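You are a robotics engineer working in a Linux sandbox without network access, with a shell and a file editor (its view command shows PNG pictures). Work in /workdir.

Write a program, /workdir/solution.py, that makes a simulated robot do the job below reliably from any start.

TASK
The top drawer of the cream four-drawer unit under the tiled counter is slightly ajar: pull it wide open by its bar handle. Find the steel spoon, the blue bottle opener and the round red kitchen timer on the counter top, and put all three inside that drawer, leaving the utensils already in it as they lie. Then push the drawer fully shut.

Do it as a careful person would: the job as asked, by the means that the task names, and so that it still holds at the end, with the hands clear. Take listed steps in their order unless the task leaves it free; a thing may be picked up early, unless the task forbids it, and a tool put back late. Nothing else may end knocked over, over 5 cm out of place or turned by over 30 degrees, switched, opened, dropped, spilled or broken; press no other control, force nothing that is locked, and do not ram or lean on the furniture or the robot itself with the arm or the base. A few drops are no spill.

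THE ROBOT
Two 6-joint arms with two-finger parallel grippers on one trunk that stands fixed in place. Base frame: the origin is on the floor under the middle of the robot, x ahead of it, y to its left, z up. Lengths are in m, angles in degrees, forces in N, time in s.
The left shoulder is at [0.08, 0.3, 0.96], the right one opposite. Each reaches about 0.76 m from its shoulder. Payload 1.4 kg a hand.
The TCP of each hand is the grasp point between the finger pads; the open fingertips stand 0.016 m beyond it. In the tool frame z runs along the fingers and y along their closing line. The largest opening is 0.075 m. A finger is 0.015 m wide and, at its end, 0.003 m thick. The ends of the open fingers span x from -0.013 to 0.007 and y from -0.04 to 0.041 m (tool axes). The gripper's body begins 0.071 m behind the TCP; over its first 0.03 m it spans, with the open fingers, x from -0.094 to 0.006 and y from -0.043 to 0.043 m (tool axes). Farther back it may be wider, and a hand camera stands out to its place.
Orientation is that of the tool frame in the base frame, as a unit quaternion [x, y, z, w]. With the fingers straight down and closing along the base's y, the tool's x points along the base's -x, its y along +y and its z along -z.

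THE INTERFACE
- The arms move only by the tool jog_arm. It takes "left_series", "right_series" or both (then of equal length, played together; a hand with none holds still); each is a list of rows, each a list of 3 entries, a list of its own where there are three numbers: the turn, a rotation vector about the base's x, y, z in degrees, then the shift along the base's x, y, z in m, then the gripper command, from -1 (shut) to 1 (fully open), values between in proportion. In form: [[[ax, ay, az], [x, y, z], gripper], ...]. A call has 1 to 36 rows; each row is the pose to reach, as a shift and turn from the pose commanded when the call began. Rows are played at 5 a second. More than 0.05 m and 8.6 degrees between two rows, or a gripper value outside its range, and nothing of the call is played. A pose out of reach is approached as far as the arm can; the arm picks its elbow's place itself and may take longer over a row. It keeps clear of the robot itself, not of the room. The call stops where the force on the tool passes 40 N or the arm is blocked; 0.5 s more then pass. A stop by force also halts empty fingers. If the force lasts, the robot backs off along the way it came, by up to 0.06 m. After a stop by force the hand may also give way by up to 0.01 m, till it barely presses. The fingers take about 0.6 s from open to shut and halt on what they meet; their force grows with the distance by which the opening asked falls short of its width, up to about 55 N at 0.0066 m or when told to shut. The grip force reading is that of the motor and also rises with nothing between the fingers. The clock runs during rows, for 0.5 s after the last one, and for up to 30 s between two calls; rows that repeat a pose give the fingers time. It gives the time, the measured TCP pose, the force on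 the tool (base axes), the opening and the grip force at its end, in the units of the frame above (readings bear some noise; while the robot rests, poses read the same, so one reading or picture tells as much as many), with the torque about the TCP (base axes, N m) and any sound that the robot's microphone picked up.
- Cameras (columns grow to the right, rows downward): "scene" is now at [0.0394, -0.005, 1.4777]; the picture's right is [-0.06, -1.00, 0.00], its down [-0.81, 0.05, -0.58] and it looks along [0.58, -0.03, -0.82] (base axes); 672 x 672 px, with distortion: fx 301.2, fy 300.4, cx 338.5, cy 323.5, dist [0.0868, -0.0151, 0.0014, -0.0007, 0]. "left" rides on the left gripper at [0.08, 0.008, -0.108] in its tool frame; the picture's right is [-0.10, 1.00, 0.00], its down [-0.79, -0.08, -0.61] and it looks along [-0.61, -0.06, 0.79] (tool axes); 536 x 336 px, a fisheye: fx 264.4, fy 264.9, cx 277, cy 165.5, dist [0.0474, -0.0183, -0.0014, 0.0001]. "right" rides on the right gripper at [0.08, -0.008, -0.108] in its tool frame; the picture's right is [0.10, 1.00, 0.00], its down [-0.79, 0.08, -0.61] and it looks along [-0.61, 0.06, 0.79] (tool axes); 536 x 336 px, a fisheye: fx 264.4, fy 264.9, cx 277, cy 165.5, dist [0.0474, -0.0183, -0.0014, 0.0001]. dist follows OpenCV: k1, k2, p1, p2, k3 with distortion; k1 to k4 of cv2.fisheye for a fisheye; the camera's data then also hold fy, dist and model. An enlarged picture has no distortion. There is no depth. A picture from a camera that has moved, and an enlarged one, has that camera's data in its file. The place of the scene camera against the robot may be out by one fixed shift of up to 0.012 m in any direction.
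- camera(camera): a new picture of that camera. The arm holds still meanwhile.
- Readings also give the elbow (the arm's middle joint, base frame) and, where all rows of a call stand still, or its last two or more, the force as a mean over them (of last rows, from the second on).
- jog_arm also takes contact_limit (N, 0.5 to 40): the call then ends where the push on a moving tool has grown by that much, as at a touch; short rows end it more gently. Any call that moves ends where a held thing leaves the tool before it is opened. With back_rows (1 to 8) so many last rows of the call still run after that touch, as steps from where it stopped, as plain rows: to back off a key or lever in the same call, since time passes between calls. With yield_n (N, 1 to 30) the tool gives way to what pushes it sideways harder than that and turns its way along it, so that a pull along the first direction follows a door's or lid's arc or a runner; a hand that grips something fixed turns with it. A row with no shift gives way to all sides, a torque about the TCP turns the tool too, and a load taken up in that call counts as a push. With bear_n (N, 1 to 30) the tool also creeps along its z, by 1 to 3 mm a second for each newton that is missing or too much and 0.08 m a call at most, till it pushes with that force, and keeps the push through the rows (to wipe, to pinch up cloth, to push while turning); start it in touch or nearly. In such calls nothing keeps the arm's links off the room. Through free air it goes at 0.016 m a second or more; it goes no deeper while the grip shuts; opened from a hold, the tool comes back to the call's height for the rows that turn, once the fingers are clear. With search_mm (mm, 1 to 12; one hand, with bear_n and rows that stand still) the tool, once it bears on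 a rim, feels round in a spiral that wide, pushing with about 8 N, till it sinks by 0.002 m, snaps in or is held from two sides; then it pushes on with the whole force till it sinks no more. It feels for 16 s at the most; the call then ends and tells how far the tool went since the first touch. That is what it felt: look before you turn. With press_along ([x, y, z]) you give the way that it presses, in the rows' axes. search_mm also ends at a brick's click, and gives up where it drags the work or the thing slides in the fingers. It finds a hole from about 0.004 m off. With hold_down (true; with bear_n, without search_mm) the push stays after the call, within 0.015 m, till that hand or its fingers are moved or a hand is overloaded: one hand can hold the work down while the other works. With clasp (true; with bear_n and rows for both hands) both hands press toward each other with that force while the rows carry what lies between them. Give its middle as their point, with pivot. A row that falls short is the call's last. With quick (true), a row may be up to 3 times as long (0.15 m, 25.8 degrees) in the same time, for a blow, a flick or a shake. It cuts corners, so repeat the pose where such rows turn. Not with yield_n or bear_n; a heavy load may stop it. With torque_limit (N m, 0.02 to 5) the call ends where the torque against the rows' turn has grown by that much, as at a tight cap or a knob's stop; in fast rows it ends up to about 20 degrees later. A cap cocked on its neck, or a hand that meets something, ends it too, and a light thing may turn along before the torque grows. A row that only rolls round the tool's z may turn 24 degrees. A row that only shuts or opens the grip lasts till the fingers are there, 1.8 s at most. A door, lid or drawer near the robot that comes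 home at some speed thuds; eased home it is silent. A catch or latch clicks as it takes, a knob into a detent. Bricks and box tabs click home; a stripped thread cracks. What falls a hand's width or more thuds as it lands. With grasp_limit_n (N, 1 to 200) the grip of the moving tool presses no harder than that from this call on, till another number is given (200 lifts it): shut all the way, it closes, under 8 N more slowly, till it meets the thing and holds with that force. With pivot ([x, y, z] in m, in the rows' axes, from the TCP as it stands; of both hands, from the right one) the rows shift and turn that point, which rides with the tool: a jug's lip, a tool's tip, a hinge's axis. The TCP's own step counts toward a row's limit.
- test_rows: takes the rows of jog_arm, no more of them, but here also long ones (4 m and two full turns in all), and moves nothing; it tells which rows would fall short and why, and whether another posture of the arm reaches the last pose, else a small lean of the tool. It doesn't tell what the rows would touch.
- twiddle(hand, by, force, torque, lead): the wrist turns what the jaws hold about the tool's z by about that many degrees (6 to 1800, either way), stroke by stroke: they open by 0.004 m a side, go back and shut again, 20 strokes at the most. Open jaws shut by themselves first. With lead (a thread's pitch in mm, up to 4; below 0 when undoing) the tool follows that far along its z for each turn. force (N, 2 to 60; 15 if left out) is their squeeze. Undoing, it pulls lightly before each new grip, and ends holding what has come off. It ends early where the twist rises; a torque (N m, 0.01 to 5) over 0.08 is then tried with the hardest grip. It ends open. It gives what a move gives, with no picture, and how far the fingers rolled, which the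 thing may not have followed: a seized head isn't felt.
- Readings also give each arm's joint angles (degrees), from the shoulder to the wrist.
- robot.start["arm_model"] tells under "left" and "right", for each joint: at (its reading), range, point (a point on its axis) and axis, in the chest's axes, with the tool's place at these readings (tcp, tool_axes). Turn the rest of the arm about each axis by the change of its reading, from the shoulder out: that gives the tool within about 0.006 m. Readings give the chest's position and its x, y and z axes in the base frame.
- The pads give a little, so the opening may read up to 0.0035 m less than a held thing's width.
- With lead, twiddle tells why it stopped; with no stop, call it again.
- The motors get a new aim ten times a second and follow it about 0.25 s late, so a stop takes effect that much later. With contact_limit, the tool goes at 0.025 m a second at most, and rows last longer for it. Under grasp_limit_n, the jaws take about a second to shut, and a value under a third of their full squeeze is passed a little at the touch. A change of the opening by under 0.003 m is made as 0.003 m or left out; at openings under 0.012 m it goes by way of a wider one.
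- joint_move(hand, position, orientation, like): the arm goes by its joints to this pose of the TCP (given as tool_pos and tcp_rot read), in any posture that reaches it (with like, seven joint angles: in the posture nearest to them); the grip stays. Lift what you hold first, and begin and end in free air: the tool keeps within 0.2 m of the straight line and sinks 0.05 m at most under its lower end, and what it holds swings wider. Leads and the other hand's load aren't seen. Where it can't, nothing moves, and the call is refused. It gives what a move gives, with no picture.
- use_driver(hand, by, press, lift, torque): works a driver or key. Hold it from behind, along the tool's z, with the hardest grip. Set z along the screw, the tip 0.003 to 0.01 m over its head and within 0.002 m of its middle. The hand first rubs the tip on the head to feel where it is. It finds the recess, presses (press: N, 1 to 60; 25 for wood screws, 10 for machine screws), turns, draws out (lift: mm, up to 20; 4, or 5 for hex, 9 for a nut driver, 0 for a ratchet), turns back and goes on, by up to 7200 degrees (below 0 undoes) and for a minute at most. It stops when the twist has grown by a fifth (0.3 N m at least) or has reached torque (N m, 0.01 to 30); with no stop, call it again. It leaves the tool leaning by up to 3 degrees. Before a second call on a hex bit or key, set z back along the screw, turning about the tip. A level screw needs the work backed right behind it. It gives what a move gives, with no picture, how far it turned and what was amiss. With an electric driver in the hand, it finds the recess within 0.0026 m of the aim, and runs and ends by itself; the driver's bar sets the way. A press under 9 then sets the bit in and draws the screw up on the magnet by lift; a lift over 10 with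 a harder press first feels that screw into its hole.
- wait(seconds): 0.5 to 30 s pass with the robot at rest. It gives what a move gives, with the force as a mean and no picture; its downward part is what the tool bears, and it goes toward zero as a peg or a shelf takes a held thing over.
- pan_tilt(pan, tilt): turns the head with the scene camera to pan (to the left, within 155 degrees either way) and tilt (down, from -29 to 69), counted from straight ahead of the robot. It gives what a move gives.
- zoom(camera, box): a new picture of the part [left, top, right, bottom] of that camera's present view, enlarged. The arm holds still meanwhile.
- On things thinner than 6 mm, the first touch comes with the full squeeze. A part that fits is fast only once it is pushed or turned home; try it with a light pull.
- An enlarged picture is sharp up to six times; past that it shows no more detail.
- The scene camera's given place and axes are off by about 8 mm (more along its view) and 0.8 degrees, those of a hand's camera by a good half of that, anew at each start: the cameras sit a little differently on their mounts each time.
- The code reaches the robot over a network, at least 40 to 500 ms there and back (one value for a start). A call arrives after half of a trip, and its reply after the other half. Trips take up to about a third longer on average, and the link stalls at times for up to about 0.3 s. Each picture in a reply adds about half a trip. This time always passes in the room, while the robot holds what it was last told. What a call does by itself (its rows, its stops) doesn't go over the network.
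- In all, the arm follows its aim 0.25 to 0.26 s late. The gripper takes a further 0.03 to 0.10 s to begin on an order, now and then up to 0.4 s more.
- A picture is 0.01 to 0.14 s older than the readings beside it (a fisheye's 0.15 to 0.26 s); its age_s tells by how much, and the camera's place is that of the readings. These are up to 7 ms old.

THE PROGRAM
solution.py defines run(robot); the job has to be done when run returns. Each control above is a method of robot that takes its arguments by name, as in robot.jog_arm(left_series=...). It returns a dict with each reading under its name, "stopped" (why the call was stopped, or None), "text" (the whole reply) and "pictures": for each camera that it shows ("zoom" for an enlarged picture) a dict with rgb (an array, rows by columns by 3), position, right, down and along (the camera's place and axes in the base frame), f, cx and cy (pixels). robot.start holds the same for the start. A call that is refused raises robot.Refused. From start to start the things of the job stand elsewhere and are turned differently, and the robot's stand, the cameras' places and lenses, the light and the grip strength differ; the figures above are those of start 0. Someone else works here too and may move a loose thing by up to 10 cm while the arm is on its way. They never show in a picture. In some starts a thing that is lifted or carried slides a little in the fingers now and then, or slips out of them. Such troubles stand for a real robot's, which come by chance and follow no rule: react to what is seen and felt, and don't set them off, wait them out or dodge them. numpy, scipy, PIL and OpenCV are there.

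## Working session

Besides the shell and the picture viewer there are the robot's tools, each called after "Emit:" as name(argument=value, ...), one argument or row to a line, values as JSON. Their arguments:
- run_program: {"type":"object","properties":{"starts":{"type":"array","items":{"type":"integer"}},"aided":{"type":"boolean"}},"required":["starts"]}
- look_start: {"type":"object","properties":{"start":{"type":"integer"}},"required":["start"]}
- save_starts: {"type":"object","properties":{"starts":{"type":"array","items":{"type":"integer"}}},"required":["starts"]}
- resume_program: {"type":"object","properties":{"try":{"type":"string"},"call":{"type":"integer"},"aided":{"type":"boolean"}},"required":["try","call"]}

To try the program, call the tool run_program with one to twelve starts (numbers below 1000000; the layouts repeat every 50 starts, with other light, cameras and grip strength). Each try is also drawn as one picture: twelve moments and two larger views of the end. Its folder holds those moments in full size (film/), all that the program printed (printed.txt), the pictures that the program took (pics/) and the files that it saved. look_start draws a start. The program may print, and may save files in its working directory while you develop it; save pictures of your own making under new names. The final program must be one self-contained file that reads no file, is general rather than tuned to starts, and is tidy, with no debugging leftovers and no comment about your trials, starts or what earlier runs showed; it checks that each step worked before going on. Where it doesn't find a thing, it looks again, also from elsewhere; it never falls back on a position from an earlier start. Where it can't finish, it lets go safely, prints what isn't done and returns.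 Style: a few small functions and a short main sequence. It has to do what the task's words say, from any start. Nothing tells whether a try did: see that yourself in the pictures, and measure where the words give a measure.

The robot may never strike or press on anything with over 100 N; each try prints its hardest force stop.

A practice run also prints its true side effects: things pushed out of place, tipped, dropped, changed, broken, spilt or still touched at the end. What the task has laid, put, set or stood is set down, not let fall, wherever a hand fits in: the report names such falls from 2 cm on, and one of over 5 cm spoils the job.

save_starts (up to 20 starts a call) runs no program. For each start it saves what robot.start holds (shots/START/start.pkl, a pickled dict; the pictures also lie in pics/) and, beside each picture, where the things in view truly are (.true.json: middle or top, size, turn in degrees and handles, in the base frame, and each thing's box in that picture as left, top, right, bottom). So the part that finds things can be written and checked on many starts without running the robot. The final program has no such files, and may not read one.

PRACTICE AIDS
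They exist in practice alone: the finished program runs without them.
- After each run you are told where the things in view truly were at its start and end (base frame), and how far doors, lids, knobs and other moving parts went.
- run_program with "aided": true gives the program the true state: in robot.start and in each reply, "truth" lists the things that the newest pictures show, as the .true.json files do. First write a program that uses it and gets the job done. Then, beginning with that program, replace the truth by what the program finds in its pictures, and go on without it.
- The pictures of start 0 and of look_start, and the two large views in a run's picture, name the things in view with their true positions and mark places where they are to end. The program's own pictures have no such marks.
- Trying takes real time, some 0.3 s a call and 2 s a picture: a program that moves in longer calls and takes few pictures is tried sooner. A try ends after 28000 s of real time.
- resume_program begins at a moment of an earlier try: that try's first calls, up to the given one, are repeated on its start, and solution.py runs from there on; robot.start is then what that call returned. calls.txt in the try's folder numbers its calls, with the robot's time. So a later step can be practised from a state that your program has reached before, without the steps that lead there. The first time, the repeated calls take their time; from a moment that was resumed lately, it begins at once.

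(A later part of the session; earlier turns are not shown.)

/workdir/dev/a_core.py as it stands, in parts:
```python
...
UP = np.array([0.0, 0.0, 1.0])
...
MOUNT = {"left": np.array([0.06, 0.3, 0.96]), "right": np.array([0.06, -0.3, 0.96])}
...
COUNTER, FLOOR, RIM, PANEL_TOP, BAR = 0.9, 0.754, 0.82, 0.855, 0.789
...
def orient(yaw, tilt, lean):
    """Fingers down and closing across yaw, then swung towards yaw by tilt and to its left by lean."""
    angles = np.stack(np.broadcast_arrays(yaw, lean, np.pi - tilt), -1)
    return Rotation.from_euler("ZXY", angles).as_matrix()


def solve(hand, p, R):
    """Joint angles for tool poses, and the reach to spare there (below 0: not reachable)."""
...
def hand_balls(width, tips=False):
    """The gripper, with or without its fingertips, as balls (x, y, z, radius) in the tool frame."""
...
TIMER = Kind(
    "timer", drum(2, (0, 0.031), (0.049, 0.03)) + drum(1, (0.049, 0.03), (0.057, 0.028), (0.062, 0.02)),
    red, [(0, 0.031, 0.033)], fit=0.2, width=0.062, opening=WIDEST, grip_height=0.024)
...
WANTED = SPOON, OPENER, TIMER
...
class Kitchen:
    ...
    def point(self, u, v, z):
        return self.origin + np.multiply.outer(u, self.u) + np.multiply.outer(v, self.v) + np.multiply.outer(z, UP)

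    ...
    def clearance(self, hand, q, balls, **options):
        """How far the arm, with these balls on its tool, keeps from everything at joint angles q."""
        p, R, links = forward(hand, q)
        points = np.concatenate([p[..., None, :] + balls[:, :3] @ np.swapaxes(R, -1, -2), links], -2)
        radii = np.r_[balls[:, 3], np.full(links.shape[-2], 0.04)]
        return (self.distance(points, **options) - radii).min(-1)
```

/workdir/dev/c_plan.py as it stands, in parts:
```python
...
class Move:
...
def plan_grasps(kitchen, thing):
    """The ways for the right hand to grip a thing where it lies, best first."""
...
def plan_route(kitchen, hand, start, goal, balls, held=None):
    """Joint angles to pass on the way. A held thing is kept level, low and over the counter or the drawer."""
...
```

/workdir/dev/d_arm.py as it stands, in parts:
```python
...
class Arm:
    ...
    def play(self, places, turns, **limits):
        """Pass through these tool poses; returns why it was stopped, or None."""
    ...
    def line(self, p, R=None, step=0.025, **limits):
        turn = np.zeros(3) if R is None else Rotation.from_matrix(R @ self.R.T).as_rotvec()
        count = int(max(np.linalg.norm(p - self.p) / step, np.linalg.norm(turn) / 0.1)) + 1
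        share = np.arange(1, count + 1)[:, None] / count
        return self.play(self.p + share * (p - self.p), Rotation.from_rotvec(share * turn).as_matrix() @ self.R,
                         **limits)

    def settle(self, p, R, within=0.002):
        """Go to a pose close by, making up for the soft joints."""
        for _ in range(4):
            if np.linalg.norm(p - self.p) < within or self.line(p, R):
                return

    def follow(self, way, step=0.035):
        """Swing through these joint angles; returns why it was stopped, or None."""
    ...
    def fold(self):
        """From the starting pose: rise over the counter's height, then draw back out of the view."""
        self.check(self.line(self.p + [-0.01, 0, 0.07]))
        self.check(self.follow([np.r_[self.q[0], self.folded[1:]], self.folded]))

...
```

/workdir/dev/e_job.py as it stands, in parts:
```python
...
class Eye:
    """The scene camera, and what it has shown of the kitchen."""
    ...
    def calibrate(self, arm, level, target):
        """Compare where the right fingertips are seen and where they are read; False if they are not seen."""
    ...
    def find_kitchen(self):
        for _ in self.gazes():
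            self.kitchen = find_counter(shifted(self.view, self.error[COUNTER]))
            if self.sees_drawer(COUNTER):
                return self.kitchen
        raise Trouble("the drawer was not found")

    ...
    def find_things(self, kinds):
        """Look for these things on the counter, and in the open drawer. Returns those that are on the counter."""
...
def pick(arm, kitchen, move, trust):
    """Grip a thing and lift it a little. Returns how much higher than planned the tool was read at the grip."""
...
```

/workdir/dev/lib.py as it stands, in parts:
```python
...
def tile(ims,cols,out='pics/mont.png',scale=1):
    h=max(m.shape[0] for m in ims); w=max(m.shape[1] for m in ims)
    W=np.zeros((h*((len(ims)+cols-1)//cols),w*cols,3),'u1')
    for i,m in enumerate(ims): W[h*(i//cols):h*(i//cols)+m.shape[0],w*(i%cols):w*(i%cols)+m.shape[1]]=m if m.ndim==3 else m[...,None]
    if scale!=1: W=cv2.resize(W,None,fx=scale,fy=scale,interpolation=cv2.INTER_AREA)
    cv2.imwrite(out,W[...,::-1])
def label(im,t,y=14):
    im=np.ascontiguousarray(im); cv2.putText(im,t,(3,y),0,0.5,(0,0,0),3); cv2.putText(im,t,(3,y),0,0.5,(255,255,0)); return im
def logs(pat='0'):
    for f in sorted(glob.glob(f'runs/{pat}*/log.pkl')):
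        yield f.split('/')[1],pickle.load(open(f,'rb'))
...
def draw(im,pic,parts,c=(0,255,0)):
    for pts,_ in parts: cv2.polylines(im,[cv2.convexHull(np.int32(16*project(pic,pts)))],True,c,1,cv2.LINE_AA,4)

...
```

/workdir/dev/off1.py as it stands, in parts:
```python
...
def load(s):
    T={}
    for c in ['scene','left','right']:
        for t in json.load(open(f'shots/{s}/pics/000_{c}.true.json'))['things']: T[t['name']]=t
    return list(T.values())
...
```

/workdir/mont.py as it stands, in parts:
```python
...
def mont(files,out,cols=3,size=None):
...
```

Emit:
run_program(
  starts=[51],
)

```text
start 51: the program ran to its end; ended at 247 s after 136 calls; force stops 2, the hardest at 40 N; side effects: none; picture: runs/013_start51/film.png
truly, at the start (base frame, m): top drawer middle [0.86, -0.097, 0.772], slid to 0.05 (shut 0.0, open 0.475); bottle opener middle [0.58, -0.209, 0.912], turned -15.0 degrees; steel spoon middle [0.476, -0.378, 0.908], turned 121.0 degrees; kitchen timer middle [0.679, -0.17, 0.917], turned -135.0 degrees; dial middle [0.679, -0.17, 0.948], turned to 0.0 degrees (shut 0.0, open 355.0); hand towel middle [0.52, 0.588, 1.116], its own corners [[0.406, 0.678, 0.989], [0.609, 0.481, 0.992], [0.626, 0.504, 0.995], [0.43, 0.696, 0.999]], 7% lying open; left cupboard door middle [0.38, -0.367, 0.506], turned to 0.0 degrees (shut 0.0, open 108.0); blender lid middle [0.499, -0.64, 0.922], turned -135.0 degrees
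truly, at the end (base frame, m): top drawer middle [0.896, -0.132, 0.772], slid to 0.0 (shut 0.0, open 0.475); hand towel middle [0.52, 0.588, 1.116], its own corners [[0.406, 0.678, 0.989], [0.609, 0.481, 0.992], [0.626, 0.504, 0.995], [0.43, 0.696, 0.999]], 7% lying open; blender lid middle [0.499, -0.64, 0.922], turned -135.0 degrees
truly, parts that move: top drawer slides from 0 (shut) to 475 (open) mm: 50 at the start, 0 to 455.9 on the way, 0 at the end; dial turns from 0 (shut) to 355 (open) degrees: 0 at the start, 0 to 9.9 on the way, 4.5 at the end; left cupboard door turns from 0 (shut) to 108 (open) degrees: 0 at the start, 0 to 0 on the way, 0 at the end; second drawer slides from 0 (shut) to 475 (open) mm: 0 at the start, 0 to 0 on the way, 0 at the end; kitchen scale tare button slides from 0 (shut) to 2 (open) mm: -0 at the start, -0 to -0 on the way, -0 at the end; third drawer slides from 0 (shut) to 475 (open) mm: 0 at the start, 0 to 0 on the way, 0 at the end
```

```bash
cd /workdir; cat runs/013_start51/printed.txt | head; cat runs/013_start51/notes.txt | grep -v touch; ls runs/013_start51 runs/013_start51/film
```

```text
7 bar 0.461 [-48,17,789]
8 seen spoon 0.484 ([462,-379,900] y120)
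8 seen bottl 0.447 ([569,-214,900] y344)
8 seen timer 0.561 ([667,-176,900] y0)
11 calibrate 0.900 0.389 [-8,-2,-6]
13 bar 0.397 [-25,13,789]
14 seen spoon 0.507 ([475,-381,900] y120)
14 seen bottl 0.445 ([582,-214,900] y344)
14 seen timer 0.587 ([684,-176,900] y0)
20 hand left 0.174 [-4,2,-2]
24 bar grip 0.212 [-4,8,-2] 0.011 [0,3,2]
26 slid None 0.460 0.460 0.011 [4,-3,-2]
30 bar 0.567 [-460,-2,789]
33 calibrate 0.754 0.366 [-3,-13,-3]
35 bar 0.569 [-471,1,789]
36 seen measu 0.619 ([454,90,754] y315)
37 seen spoon 0.508 ([474,-380,900] y120)
37 seen bottl 0.447 ([582,-214,900] y344)
37 seen timer 0.592 ([684,-176,900] y0)
37 packing spoon t15 l0 c21 ([388,130,754] y264) bottl t35 l-5 c18 ([567,-30,754] y54) timer t48 l0 c16 ([457,220,754] y34)
40 hand right 0.143 [-5,4,-3]
40 hover spoon 0.540 [-5,8,-11]
42 hand right 0.144 [-5,4,-3]
42 hover spoon 0.589 [-1,0,0]
48 grip spoon 0.008 [-1,7,9] 0.005
49 route right spoon 0.018
57 put spoon 0.008 [0,0,5] ([388,130,754] y264)
62 seen spoon 0.631 ([405,111,754] y270)
62 check spoon [172,-179] [25,-1] 6
63 seen bottl 0.444 ([582,-214,900] y344)
63 seen timer 0.593 ([684,-176,900] y0)
63 packing bottl t35 l-5 c18 ([567,-30,754] y54) timer t48 l0 c16 ([457,220,754] y34)
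66 hand right 0.089 [-1,6,-1]
66 hover bottl 0.209 [-15,24,1]
69 hand right 0.100 [-6,5,-4]
69 hover bottl 0.301 [4,-6,3]
74 grip bottl 0.017 [-6,1,-9] 0.011
75 route right bottl -0.002
81 put bottl 0.017 [1,6,2] ([567,-30,754] y54)
86 seen bottl 0.282 ([563,-44,754] y57)
86 check bottl [412,-163] [7,-12] 3
87 seen timer 0.587 ([684,-176,900] y0)
87 packing timer t48 l0 c19 ([457,220,754] y34)
92 hand right 0.141 [-7,2,-5]
92 hover timer 0.406 [-18,16,0]
95 hand right 0.142 [-7,2,-5]
95 hover timer 0.409 [2,5,1]
97 grip timer 0.060 [0,-1,1] 0.010
98 route right timer 0.018
107 put timer 0.060 [-3,12,43] ([457,220,754] y34)
112 seen timer 0.558 ([474,213,754] y0)
112 check timer [156,-67] [17,8] -34
113 bar 0.581 [-460,10,789]
116 hand left 0.201 [-4,2,-2]
120 bar grip 0.288 [2,-4,1] 0.011 [4,-1,5]
121 slid None 0.050 0.055 0.011 [-13,5,4]
125 bar 0.434 [-26,12,789]
128 push left None -0.059 -1.783
129 push left None -0.048 -5.798
130 push left None -0.035 -2.063
131 push left None -0.020 5.003
132 push left None -0.017 -20.934
133 push left stopped in row 2 (left hand): the force on the tool passed its limit a -0.018 8.952
136 bar 0.482 [8,0,789]
runs/013_start51:
calls.txt
film
film.png
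log.pkl
notes.txt
pics
printed.txt
solution.py

runs/013_start51/film:
00_0s.png
01_17s.png
02_31s.png
03_53s.png
04_77s.png
05_88s.png
06_115s.png
07_133s.png
08_160s.png
09_192s.png
10_219s.png
11_247s.png
```

View /workdir/runs/013_start51/film.png

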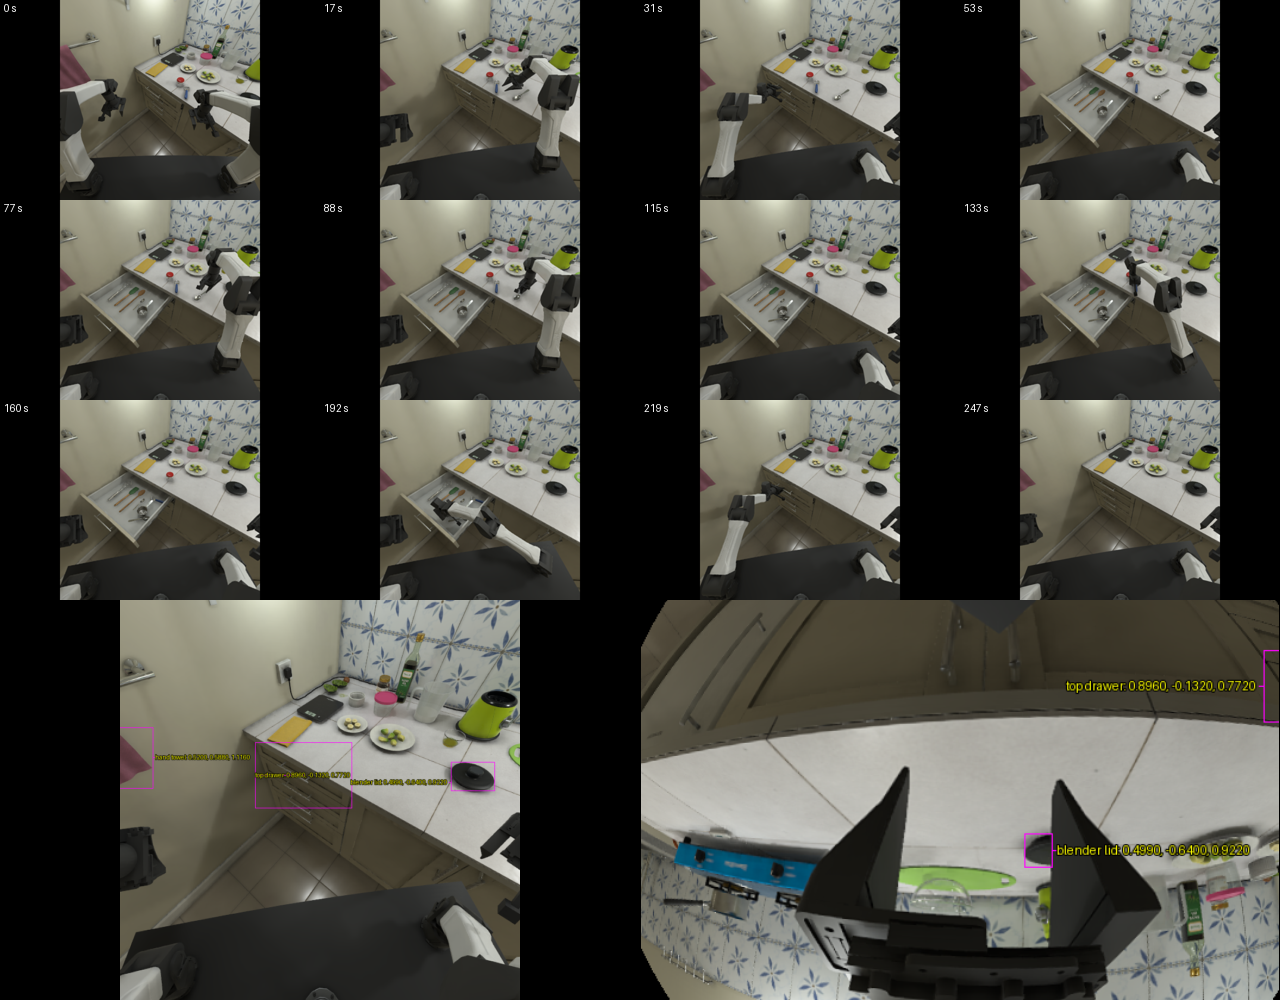

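```bash
cd /workdir; cat > dev/v.py <<'EOF'
# usage: v.py run n1 n2 ... | hover | all
exec(open('dev/lib.py').read())
ims=[]
for n,L in logs(sys.argv[1]):
    for e in L:
        if str(e['n']) in sys.argv[2:] or ('hover' in sys.argv and 'kind' in e) or e.get('kind','--')[:2] in sys.argv[2:]:
            im=e['pic']['rgb'].copy(); t=f"{n[4:]} #{e['n']}"
            for pic,parts,fit in e.get('draw',[]): draw(im,pic,parts); t+=f' {fit:.2f}'
            ims.append(label(im,t))
tile(ims,3,scale=0.8 if ims[0].shape[0]>400 else 1)
EOF
python dev/v.py 013 hover; cp pics/mont.png pics/m1.png; python dev/v.py 013 11 33 36 62 86 112; grep -n touch runs/013_start51/notes.txt | tail -8; sed -n 95,112p runs/013_start51/calls.txt | cut -c1-250
```

```text
27:47 touch -0.000 [4,0,8]
30:56 touch -0.014 [0,1,1]
31:57 touch -0.006 [-2,-3,2]
42:71 touch -0.001 [3,2,5]
43:73 touch -0.000 [5,2,7]
46:80 touch -0.017 [-1,0,2]
47:81 touch -0.006 [0,0,4]
59:107 touch 0.000 [-1,-1,8]
95 170.7 s camera
96 173.9 s jog_arm
97 175.4 s jog_arm
98 176.8 s jog_arm
99 182.3 s jog_arm
100 183.1 s jog_arm
101 183.8 s jog_arm
102 184.6 s jog_arm
103 185.6 s jog_arm
104 186.4 s jog_arm
105 187.4 s jog_arm
106 188.3 s jog_arm
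107 190.1 s jog_arm
108 191.1 s jog_arm
109 192.2 s jog_arm
110 193.4 s jog_arm
111 201.3 s jog_arm
112 201.4 s zoom
```

View /workdir/pics/m1.png

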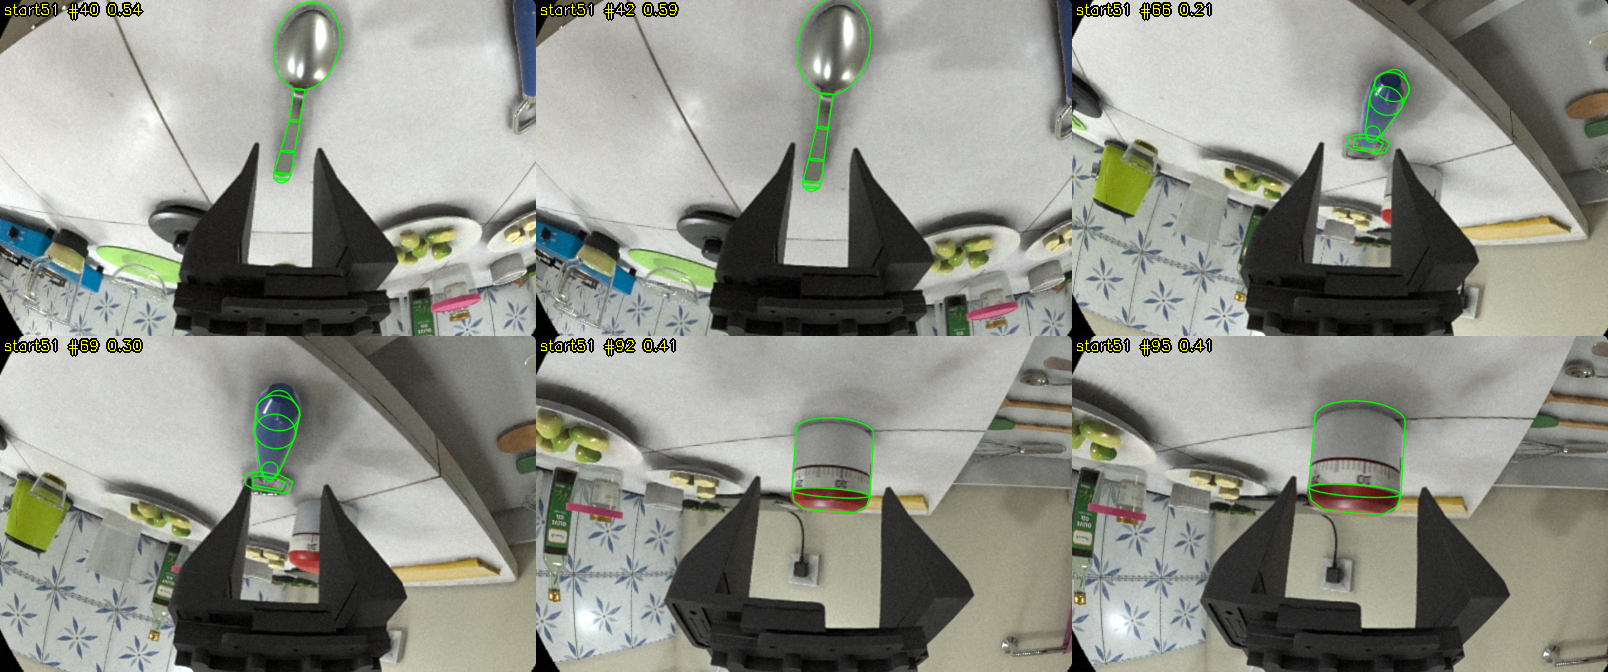

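View /workdir/pics/mont.png

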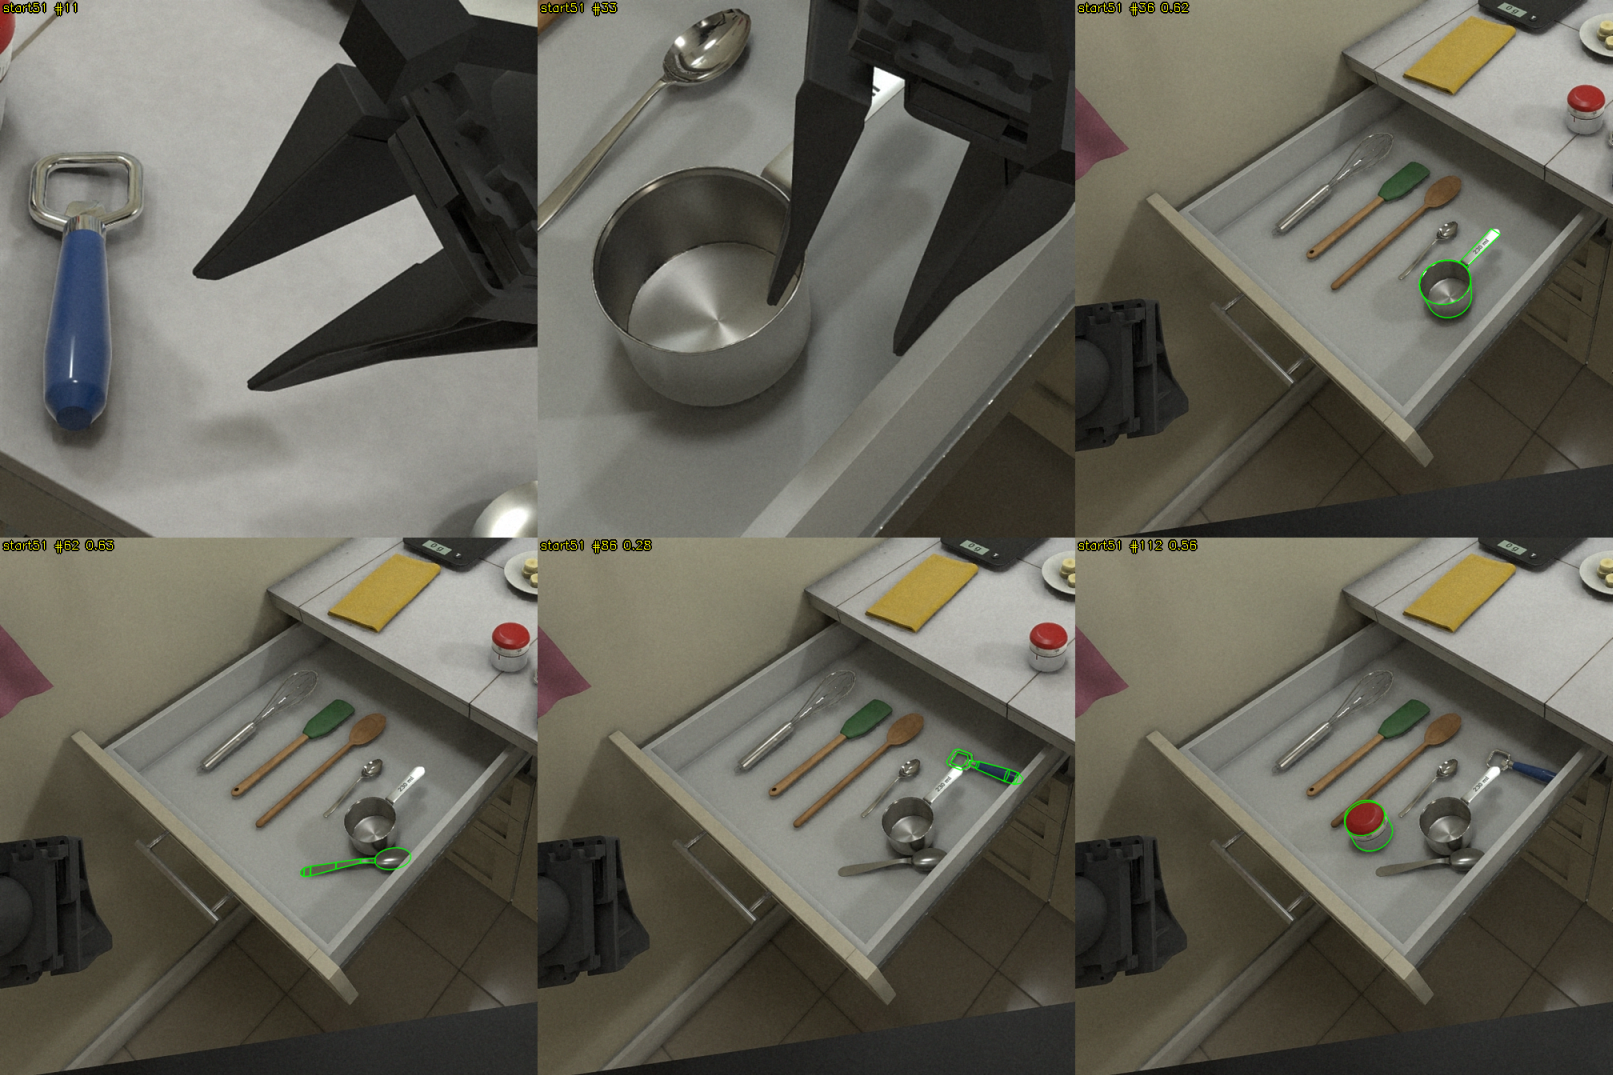

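```bash
cd /workdir; python - <<'EOF'
import cv2
im=cv2.imread('runs/013_start51/film/09_192s.png'); print(im.shape)
cv2.imwrite('pics/mont.png',cv2.resize(im[220:520,100:500],None,fx=3,fy=3,interpolation=cv2.INTER_CUBIC))
EOF
head -5 runs/013_start51/calls.txt; python - <<'EOF'
import pickle
s=pickle.load(open('/workdir/shots/1/start.pkl','rb'))
print(s.keys()); print(s['arm_model']['right'])
EOF
```

```text
(400, 640, 3)
1 1.2 s jog_arm
2 3.0 s jog_arm
3 4.2 s jog_arm
4 7.9 s jog_arm
5 9.1 s pan_tilt
dict_keys(['stopped', 'text', 'clock', 'left_tool_pos', 'left_tcp_rot', 'left_contact_force', 'left_wrist_torque', 'left_width', 'left_finger_force', 'left_joint angles', 'left_elbow', 'right_tool_pos', 'right_tcp_rot', 'right_contact_force', 'right_wrist_torque', 'right_width', 'right_finger_force', 'right_joint angles', 'right_elbow', 'chest position', 'chest axes', 'head pan, tilt', 'pictures', 'arm_model'])
{'at': [10.97, 7.52, 0.0, 118.59, 53.08, 90.43, 11.07], 'range': [[-148.0, 173.0], [-88.0, 118.0], [0.0, 0.0], [2.0, 175.0], [-88.0, 88.0], [2.0, 178.0], [-118.0, 118.0]], 'point': [[0.06, -0.3, -0.0409], [0.0796, -0.2962, 0.0], [0.0796, -0.2962, 0.0], [0.1135, -0.2896, 0.2617], [0.3426, -0.2452, 0.1659], [0.3824, -0.2375, 0.0924], [0.3442, -0.2452, 0.0566]], 'axis': [[0.0, 0.0, 1.0], [-0.1903, 0.9817, 0.0], [0.0, 0.0, 0.0], [-0.1903, 0.9817, 0.0], [-0.1903, 0.9817, 0.0], [-0.9816, -0.1902, -0.0144], [0.0155, -0.0046, -0.9999]], 'slides': [False, False, False, False, False, False, False], 'tcp': [0.3022, -0.2457, -0.0751], 'tool_axes': [[-0.9999, 0.0018, -0.0155], [0.0018, 1.0, -0.0046], [0.0155, -0.0046, -0.9999]]}
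```

View /workdir/pics/mont.png

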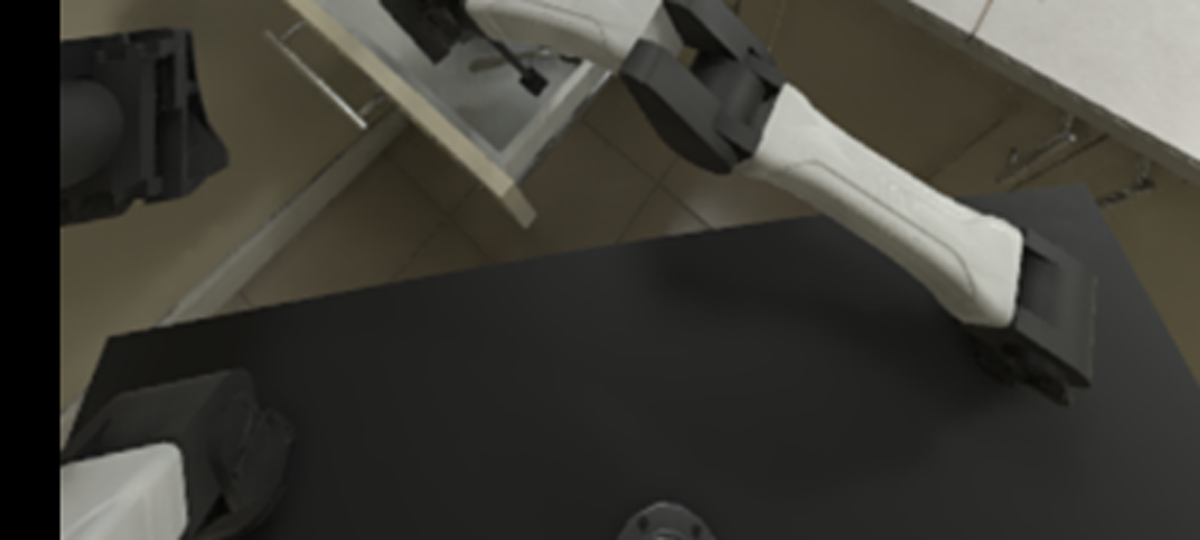

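```bash
cd /workdir; cat > dev/exp7.py <<'EOF'

def job(robot):
    eye, arms = Eye(robot), {hand: Arm(robot, hand) for hand in MOUNT}
    for arm in arms.values(): arm.fold()
    k = eye.find_kitchen(); eye.find_things(WANTED); arm=arms['right']
    eye.calibrate(arm, COUNTER, k.point(0.06, -0.35, COUNTER + 0.08))
    k = eye.find_kitchen(); eye.find_things(WANTED)
    th=k.things[TIMER]; g=plan_grasps(k,th)[0]
    pick(arm,k,Move(th,g,None,None,None,0),0.3); del k.things[TIMER]
    arm.line(arm.p+0.05*UP)
    balls=np.r_[hand_balls(0.062),[[0,0,0,0.05]]]
    rng=np.random.default_rng(1); D=[]
    for i in range(44):
        while True:
            if i<20: p=k.point(rng.uniform(0.02,0.25),rng.uniform(-0.55,-0.15),rng.uniform(0.97,1.02))
            else: p=k.point(rng.uniform(-0.36,-0.1),rng.uniform(-0.23,0),rng.uniform(0.77,0.9))
            R=orient(rng.uniform(-2,2),np.radians(rng.uniform(-10,55)),np.radians(rng.uniform(-25,25)))
            q,spare=solve('right',p,R)
            if spare>0.003 and k.clearance('right',q,balls)>0.035: break
        st=arm.follow(plan_route(k,'right',arm.q,q,balls))
        if st: print(st); break
        arm.settle(p,R,0.004); arm.play([arm.p]*2,[arm.R]*2)
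        r=robot.camera(camera='right')
        D.append(dict(p=np.array(r['right_tool_pos']),rot=r['right_tcp_rot'],j=r['right_joint angles'],w=r['right_width'],f=r['right_contact_force'],truth=[t for t in r['truth'] if t['name'] in('kitchen timer','dial')]))
    pickle.dump(D,open('arm.pkl','wb'))
_run=job
EOF
cat dev/a_core.py dev/b_cam.py dev/c_plan.py dev/d_arm.py dev/e_job.py dev/z_dbg.py dev/exp7.py > solution.py
```

```text
(no output)
```

Emit:
run_program(
  starts=[51,53,105,156,361],
  aided=true,
)

```text
start 51: the program crashed; ended at 41 s after 23 calls; force stops 2, the hardest at 40 N; side effects: timer is still touched; picture: runs/014_start51/film.png
truly, at the start (base frame, m): top drawer middle [0.86, -0.097, 0.772], slid to 0.05 (shut 0.0, open 0.475); bottle opener middle [0.58, -0.209, 0.912], turned -15.0 degrees; steel spoon middle [0.476, -0.378, 0.908], turned 121.0 degrees; kitchen timer middle [0.679, -0.17, 0.917], turned -135.0 degrees; dial middle [0.679, -0.17, 0.948], turned to 0.0 degrees (shut 0.0, open 355.0); hand towel middle [0.52, 0.588, 1.116], its own corners [[0.406, 0.678, 0.989], [0.609, 0.481, 0.992], [0.626, 0.504, 0.995], [0.43, 0.696, 0.999]], 7% lying open; left cupboard door middle [0.38, -0.367, 0.506], turned to 0.0 degrees (shut 0.0, open 108.0); blender lid middle [0.499, -0.64, 0.922], turned -135.0 degrees
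truly, at the end (base frame, m): top drawer middle [0.86, -0.097, 0.772], slid to 0.05 (shut 0.0, open 0.475); bottle opener middle [0.58, -0.209, 0.912], turned -15.0 degrees; steel spoon middle [0.476, -0.378, 0.908], turned 121.0 degrees; kitchen timer middle [0.655, -0.171, 0.918], turned -135.0 degrees; dial middle [0.655, -0.172, 0.948], turned to 0.0 degrees (shut 0.0, open 355.0); slice of banana middle [0.875, -0.262, 0.915], turned 18.0 degrees; piece of avocado middle [0.762, -0.39, 0.915], turned -115.0 degrees; slice of banana middle [0.882, -0.298, 0.915], turned -56.0 degrees; saucer middle [0.898, -0.276, 0.91], turned -135.0 degrees; slice of banana middle [0.91, -0.252, 0.913], turned -119.0 degrees; slice of banana middle [0.91, -0.257, 0.928], turned -35.0 degrees; piece of avocado middle [0.733, -0.428, 0.917], turned 165.0 degrees; slice of banana middle [0.914, -0.29, 0.916], turned -78.0 degrees; side plate middle [0.771, -0.431, 0.91], turned -135.0 degrees; piece of avocado middle [0.812, -0.411, 0.919], turned 95.0 degrees; piece of avocado middle [0.778, -0.431, 0.917], turned -60.0 degrees
truly, parts that move: top drawer slides from 0 (shut) to 475 (open) mm: 50 at the start, 50 to 50 on the way, 50 at the end; dial turns from 0 (shut) to 355 (open) degrees: 0 at the start, 0 to 0 on the way, 0 at the end; left cupboard door turns from 0 (shut) to 108 (open) degrees: 0 at the start, 0 to 0 on the way, 0 at the end
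Traceback (most recent call last):
  File "solution.py", line 1101, in run
    try: _run(Spy(robot))
         ~~~~^^^^^^^^^^^^
  File "solution.py", line 1112, in job
    pick(arm,k,Move(th,g,None,None,None,0),0.3); del k.things[TIMER]
    ~~~~^^^^^^^^^^^^^^^^^^^^^^^^^^^^^^^^^^^^^^^
  File "solution.py", line 997, in pick
    arm.check(arm.line(arm.p + 0.025 * UP - 0.015 * along, step=0.012))
    ~~~~~~~~~^^^^^^^^^^^^^^^^^^^^^^^^^^^^^^^^^^^^^^^^^^^^^^^^^^^^^^^^^^
  File "solution.py", line 768, in check
    raise Trouble(f"the {self.hand} arm was stopped: {stopped}")
<run_path>.Trouble: the right arm was stopped: stopped in row 4 (right hand): the force on the tool passed its limit at 40 N (the readings are from after the stop); the commanded pose is now the measured one

start 53: the program crashed; ended at 66 s after 38 calls; force stops 0; side effects: timer is still touched; timer/top is still touched; picture: runs/014_start53/film.png
truly, at the start (base frame, m): top drawer middle [0.896, -0.132, 0.772], slid to 0.05 (shut 0.0, open 0.475); bottle opener middle [0.607, -0.235, 0.912], turned -74.0 degrees; steel spoon middle [0.581, -0.433, 0.908], turned 60.0 degrees; kitchen timer middle [0.698, -0.327, 0.917], turned -47.0 degrees; hand towel middle [0.556, 0.553, 1.116], its own corners [[0.441, 0.642, 0.989], [0.645, 0.446, 0.992], [0.662, 0.468, 0.995], [0.465, 0.661, 0.999]], 7% lying open; dial middle [0.698, -0.327, 0.948], turned to 0.0 degrees (shut 0.0, open 355.0); left cupboard door middle [0.416, -0.403, 0.506], turned to 0.0 degrees (shut 0.0, open 108.0); blender lid middle [0.534, -0.675, 0.922], turned -135.0 degrees
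truly, at the end (base frame, m): top drawer middle [0.896, -0.132, 0.772], slid to 0.05 (shut 0.0, open 0.475); bottle opener middle [0.607, -0.235, 0.912], turned -74.0 degrees; steel spoon middle [0.581, -0.433, 0.908], turned 60.0 degrees; kitchen timer middle [0.487, -0.36, 0.98], turned -107.0 degrees; dial middle [0.487, -0.376, 1.006], turned to 0.9 degrees (shut 0.0, open 355.0); piece of avocado middle [0.768, -0.463, 0.917], turned 165.0 degrees; blender lid middle [0.534, -0.675, 0.922], turned -135.0 degrees; piece of avocado middle [0.797, -0.426, 0.915], turned -115.0 degrees; side plate middle [0.806, -0.467, 0.91], turned -135.0 degrees; piece of avocado middle [0.797, -0.506, 0.917], turned 15.0 degrees; piece of avocado middle [0.813, -0.466, 0.917], turned -60.0 degrees; piece of avocado middle [0.847, -0.446, 0.919], turned 95.0 degrees; piece of avocado middle [0.835, -0.502, 0.917], turned -125.0 degrees; hand towel middle [0.556, 0.553, 1.116], its own corners [[0.441, 0.642, 0.989], [0.645, 0.446, 0.992], [0.662, 0.468, 0.995], [0.465, 0.661, 0.999]], 7% lying open; small glass cup middle [0.738, -0.705, 0.925], turned -135.0 degrees; slice of banana middle [0.91, -0.297, 0.915], turned 18.0 degrees
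truly, parts that move: top drawer slides from 0 (shut) to 475 (open) mm: 50 at the start, 50 to 50 on the way, 50 at the end; dial turns from 0 (shut) to 355 (open) degrees: 0 at the start, 0 to 0.9 on the way, 0.9 at the end; left cupboard door turns from 0 (shut) to 108 (open) degrees: 0 at the start, 0 to 0 on the way, 0 at the end
Traceback (most recent call last):
  File "solution.py", line 1101, in run
    try: _run(Spy(robot))
         ~~~~^^^^^^^^^^^^
  File "solution.py", line 1127, in job
    D.append(dict(p=np.array(r['right_tool_pos']),rot=r['right_tcp_rot'],j=r['right_joint angles'],w=r['right_width'],f=r['right_contact_force'],truth=[t for t in r['truth'] if t['name'] in('kitchen timer','dial')]))
                             ~^^^^^^^^^^^^^^^^^^
KeyError: 'right_tool_pos'

start 105: the program crashed; ended at 54 s after 31 calls; force stops 0; side effects: timer is still touched; timer/top is still touched; picture: runs/014_start105/film.png
truly, at the start (base frame, m): top drawer middle [0.86, -0.097, 0.772], slid to 0.05 (shut 0.0, open 0.475); bottle opener middle [0.636, -0.25, 0.912], turned 136.0 degrees; steel spoon middle [0.575, -0.375, 0.908], turned -106.0 degrees; kitchen timer middle [0.643, -0.143, 0.917], turned 2.0 degrees; dial middle [0.643, -0.143, 0.948], turned to 0.0 degrees (shut 0.0, open 355.0); hand towel middle [0.52, 0.588, 1.116], its own corners [[0.406, 0.678, 0.989], [0.609, 0.481, 0.992], [0.626, 0.504, 0.995], [0.43, 0.696, 0.999]], 7% lying open; left cupboard door middle [0.38, -0.367, 0.506], turned to 0.0 degrees (shut 0.0, open 108.0); blender lid middle [0.499, -0.64, 0.922], turned -135.0 degrees
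truly, at the end (base frame, m): top drawer middle [0.86, -0.097, 0.772], slid to 0.05 (shut 0.0, open 0.475); bottle opener middle [0.636, -0.25, 0.912], turned 136.0 degrees; steel spoon middle [0.575, -0.375, 0.908], turned -106.0 degrees; kitchen timer middle [0.456, -0.31, 0.992], turned -62.0 degrees; dial middle [0.454, -0.324, 1.019], turned to 0.7 degrees (shut 0.0, open 355.0); piece of avocado middle [0.733, -0.428, 0.917], turned 165.0 degrees; piece of avocado middle [0.762, -0.39, 0.915], turned -115.0 degrees; blender lid middle [0.499, -0.64, 0.922], turned -135.0 degrees; side plate middle [0.771, -0.431, 0.91], turned -135.0 degrees; piece of avocado middle [0.761, -0.471, 0.917], turned 15.0 degrees; piece of avocado middle [0.778, -0.431, 0.917], turned -60.0 degrees; piece of avocado middle [0.812, -0.411, 0.919], turned 95.0 degrees; piece of avocado middle [0.8, -0.467, 0.917], turned -125.0 degrees; hand towel middle [0.52, 0.588, 1.116], its own corners [[0.406, 0.678, 0.989], [0.609, 0.481, 0.992], [0.626, 0.504, 0.995], [0.43, 0.696, 0.999]], 7% lying open; slice of banana middle [0.875, -0.262, 0.915], turned 18.0 degrees; slice of banana middle [0.882, -0.298, 0.915], turned -56.0 degrees
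truly, parts that move: top drawer slides from 0 (shut) to 475 (open) mm: 50 at the start, 50 to 50 on the way, 50 at the end; dial turns from 0 (shut) to 355 (open) degrees: 0 at the start, 0 to 0.7 on the way, 0.7 at the end; left cupboard door turns from 0 (shut) to 108 (open) degrees: 0 at the start, 0 to 0 on the way, 0 at the end
Traceback (most recent call last):
  File "solution.py", line 1101, in run
    try: _run(Spy(robot))
         ~~~~^^^^^^^^^^^^
  File "solution.py", line 1127, in job
    D.append(dict(p=np.array(r['right_tool_pos']),rot=r['right_tcp_rot'],j=r['right_joint angles'],w=r['right_width'],f=r['right_contact_force'],truth=[t for t in r['truth'] if t['name'] in('kitchen timer','dial')]))
                             ~^^^^^^^^^^^^^^^^^^
KeyError: 'right_tool_pos'

start 156: the program crashed; ended at 55 s after 28 calls; force stops 0; side effects: timer is still touched; picture: runs/014_start156/film.png
truly, at the start (base frame, m): top drawer middle [0.896, -0.132, 0.772], slid to 0.05 (shut 0.0, open 0.475); bottle opener middle [0.678, -0.319, 0.912], turned 0.0 degrees; steel spoon middle [0.544, -0.387, 0.908], turned -54.0 degrees; kitchen timer middle [0.58, -0.238, 0.917], turned -28.0 degrees; dial middle [0.58, -0.238, 0.948], turned to 0.0 degrees (shut 0.0, open 355.0); hand towel middle [0.556, 0.553, 1.116], its own corners [[0.441, 0.642, 0.989], [0.645, 0.446, 0.992], [0.662, 0.468, 0.995], [0.465, 0.661, 0.999]], 7% lying open; left cupboard door middle [0.416, -0.403, 0.506], turned to 0.0 degrees (shut 0.0, open 108.0); blender lid middle [0.534, -0.675, 0.922], turned -135.0 degrees
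truly, at the end (base frame, m): top drawer middle [0.896, -0.132, 0.772], slid to 0.05 (shut 0.0, open 0.475); bottle opener middle [0.678, -0.319, 0.912], turned 0.0 degrees; steel spoon middle [0.544, -0.387, 0.908], turned -54.0 degrees; kitchen timer middle [0.484, -0.355, 1.002], turned -95.0 degrees; dial middle [0.475, -0.364, 1.03], turned to 0.0 degrees (shut 0.0, open 355.0); piece of avocado middle [0.768, -0.463, 0.917], turned 165.0 degrees; piece of avocado middle [0.797, -0.426, 0.915], turned -115.0 degrees; blender lid middle [0.534, -0.675, 0.922], turned -135.0 degrees; side plate middle [0.806, -0.467, 0.91], turned -135.0 degrees; piece of avocado middle [0.797, -0.506, 0.917], turned 15.0 degrees; piece of avocado middle [0.813, -0.466, 0.917], turned -60.0 degrees; piece of avocado middle [0.847, -0.446, 0.919], turned 95.0 degrees; piece of avocado middle [0.835, -0.502, 0.917], turned -125.0 degrees; hand towel middle [0.556, 0.553, 1.116], its own corners [[0.441, 0.642, 0.989], [0.645, 0.446, 0.992], [0.662, 0.468, 0.995], [0.465, 0.661, 0.999]], 7% lying open; small glass cup middle [0.738, -0.705, 0.925], turned -135.0 degrees; slice of banana middle [0.91, -0.297, 0.915], turned 18.0 degrees
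truly, parts that move: top drawer slides from 0 (shut) to 475 (open) mm: 50 at the start, 50 to 50 on the way, 50 at the end; dial turns from 0 (shut) to 355 (open) degrees: 0 at the start, 0 to 0 on the way, 0 at the end; left cupboard door turns from 0 (shut) to 108 (open) degrees: 0 at the start, 0 to 0 on the way, 0 at the end
Traceback (most recent call last):
  File "solution.py", line 1101, in run
    try: _run(Spy(robot))
         ~~~~^^^^^^^^^^^^
  File "solution.py", line 1127, in job
    D.append(dict(p=np.array(r['right_tool_pos']),rot=r['right_tcp_rot'],j=r['right_joint angles'],w=r['right_width'],f=r['right_contact_force'],truth=[t for t in r['truth'] if t['name'] in('kitchen timer','dial')]))
                             ~^^^^^^^^^^^^^^^^^^
KeyError: 'right_tool_pos'

start 361: the program crashed; ended at 54 s after 30 calls; force stops 0; side effects: timer is still touched; timer/top is still touched; picture: runs/014_start361/film.png
truly, at the start (base frame, m): top drawer middle [0.79, -0.167, 0.772], slid to 0.05 (shut 0.0, open 0.475); bottle opener middle [0.561, -0.293, 0.912], turned 130.0 degrees; steel spoon middle [0.415, -0.431, 0.908], turned -4.0 degrees; kitchen timer middle [0.608, -0.24, 0.917], turned -135.0 degrees; dial middle [0.608, -0.24, 0.948], turned to 0.0 degrees (shut 0.0, open 355.0); hand towel middle [0.45, 0.518, 1.116], its own corners [[0.335, 0.607, 0.989], [0.539, 0.411, 0.992], [0.556, 0.433, 0.995], [0.359, 0.625, 0.999]], 7% lying open; left cupboard door middle [0.31, -0.438, 0.506], turned to 0.0 degrees (shut 0.0, open 108.0); piece of avocado middle [0.662, -0.499, 0.917], turned 165.0 degrees; piece of avocado middle [0.691, -0.461, 0.915], turned -115.0 degrees
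truly, at the end (base frame, m): top drawer middle [0.79, -0.167, 0.772], slid to 0.05 (shut 0.0, open 0.475); bottle opener middle [0.561, -0.293, 0.912], turned 130.0 degrees; steel spoon middle [0.415, -0.431, 0.908], turned -4.0 degrees; kitchen timer middle [0.37, -0.374, 1.009], turned 155.0 degrees; dial middle [0.363, -0.384, 1.037], turned to -0.0 degrees (shut 0.0, open 355.0); piece of avocado middle [0.662, -0.499, 0.917], turned 165.0 degrees; hand towel middle [0.45, 0.518, 1.116], its own corners [[0.335, 0.607, 0.989], [0.539, 0.411, 0.992], [0.556, 0.433, 0.995], [0.359, 0.625, 0.999]], 7% lying open; piece of avocado middle [0.691, -0.461, 0.915], turned -115.0 degrees; blender lid middle [0.428, -0.711, 0.922], turned -135.0 degrees; side plate middle [0.7, -0.502, 0.91], turned -135.0 degrees; piece of avocado middle [0.691, -0.542, 0.917], turned 15.0 degrees; piece of avocado middle [0.707, -0.502, 0.917], turned -60.0 degrees; piece of avocado middle [0.741, -0.481, 0.919], turned 95.0 degrees; piece of avocado middle [0.729, -0.538, 0.917], turned -125.0 degrees; slice of banana middle [0.804, -0.332, 0.915], turned 18.0 degrees; slice of banana middle [0.812, -0.369, 0.915], turned -56.0 degrees
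truly, parts that move: top drawer slides from 0 (shut) to 475 (open) mm: 50 at the start, 50 to 50 on the way, 50 at the end; dial turns from 0 (shut) to 355 (open) degrees: 0 at the start, 0 to 0 on the way, -0 at the end; left cupboard door turns from 0 (shut) to 108 (open) degrees: 0 at the start, 0 to 0 on the way, 0 at the end
Traceback (most recent call last):
  File "solution.py", line 1101, in run
    try: _run(Spy(robot))
         ~~~~^^^^^^^^^^^^
  File "solution.py", line 1127, in job
    D.append(dict(p=np.array(r['right_tool_pos']),rot=r['right_tcp_rot'],j=r['right_joint angles'],w=r['right_width'],f=r['right_contact_force'],truth=[t for t in r['truth'] if t['name'] in('kitchen timer','dial')]))
                             ~^^^^^^^^^^^^^^^^^^
KeyError: 'right_tool_pos'
```

```bash
cd /workdir; tail -7 runs/014_start51/notes.txt; tail -9 runs/014_start51/calls.txt; for s in 53 105 156 361; do grep -E "hover|grip|hand" runs/014_start$s/notes.txt | tr '\n' ';'; echo; done; python - <<'EOF'
import cv2
im=cv2.imread('runs/014_start51/film.png'); cv2.imwrite('pics/mont.png',im[400:])
EOF
```

```text
14 seen bottl 0.444 ([581,-214,900] y344)
14 seen timer 0.552 ([683,-175,900] y0)
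17 hand right 0.148 [-7,2,-5]
17 hover timer 0.383 [-18,16,0]
19 hand right 0.149 [-8,1,-5]
19 hover timer 0.405 [-2,3,8]
22 grip timer 0.060 [-5,-7,-7] 0.018
15 31.1 s jog_arm
16 31.8 s jog_arm
17 31.9 s camera
18 33.1 s jog_arm
19 33.2 s camera
20 36.7 s jog_arm
21 37.6 s jog_arm
22 39.6 s jog_arm
23 41.1 s jog_arm
20 hand right 0.169 [2,5,1];20 hover timer 0.317 [-21,1,-17];25 hand right 0.171 [2,6,1];25 hover timer 0.447 [6,-3,-6];31 grip timer 0.062 [3,1,2] 0.023;
20 hand right 0.249 [-2,-1,-1];20 hover timer 0.524 [-4,5,-11];23 hand right 0.242 [-2,-1,-1];23 hover timer 0.504 [0,0,0];25 grip timer 0.062 [-1,2,1] 0.011;
17 hand right 0.218 [-2,1,-1];17 hover timer 0.525 [3,0,1];20 hand right 0.212 [-2,1,-1];20 hover timer 0.508 [0,1,0];22 grip timer 0.061 [-1,0,2] -0.004;
17 hand right 0.131 [2,-3,2];17 hover timer 0.513 [-5,-3,7];21 hand right 0.123 [2,-3,2];21 hover timer 0.504 [-6,-4,6];25 grip timer 0.059 [0,0,0] -0.007;
```

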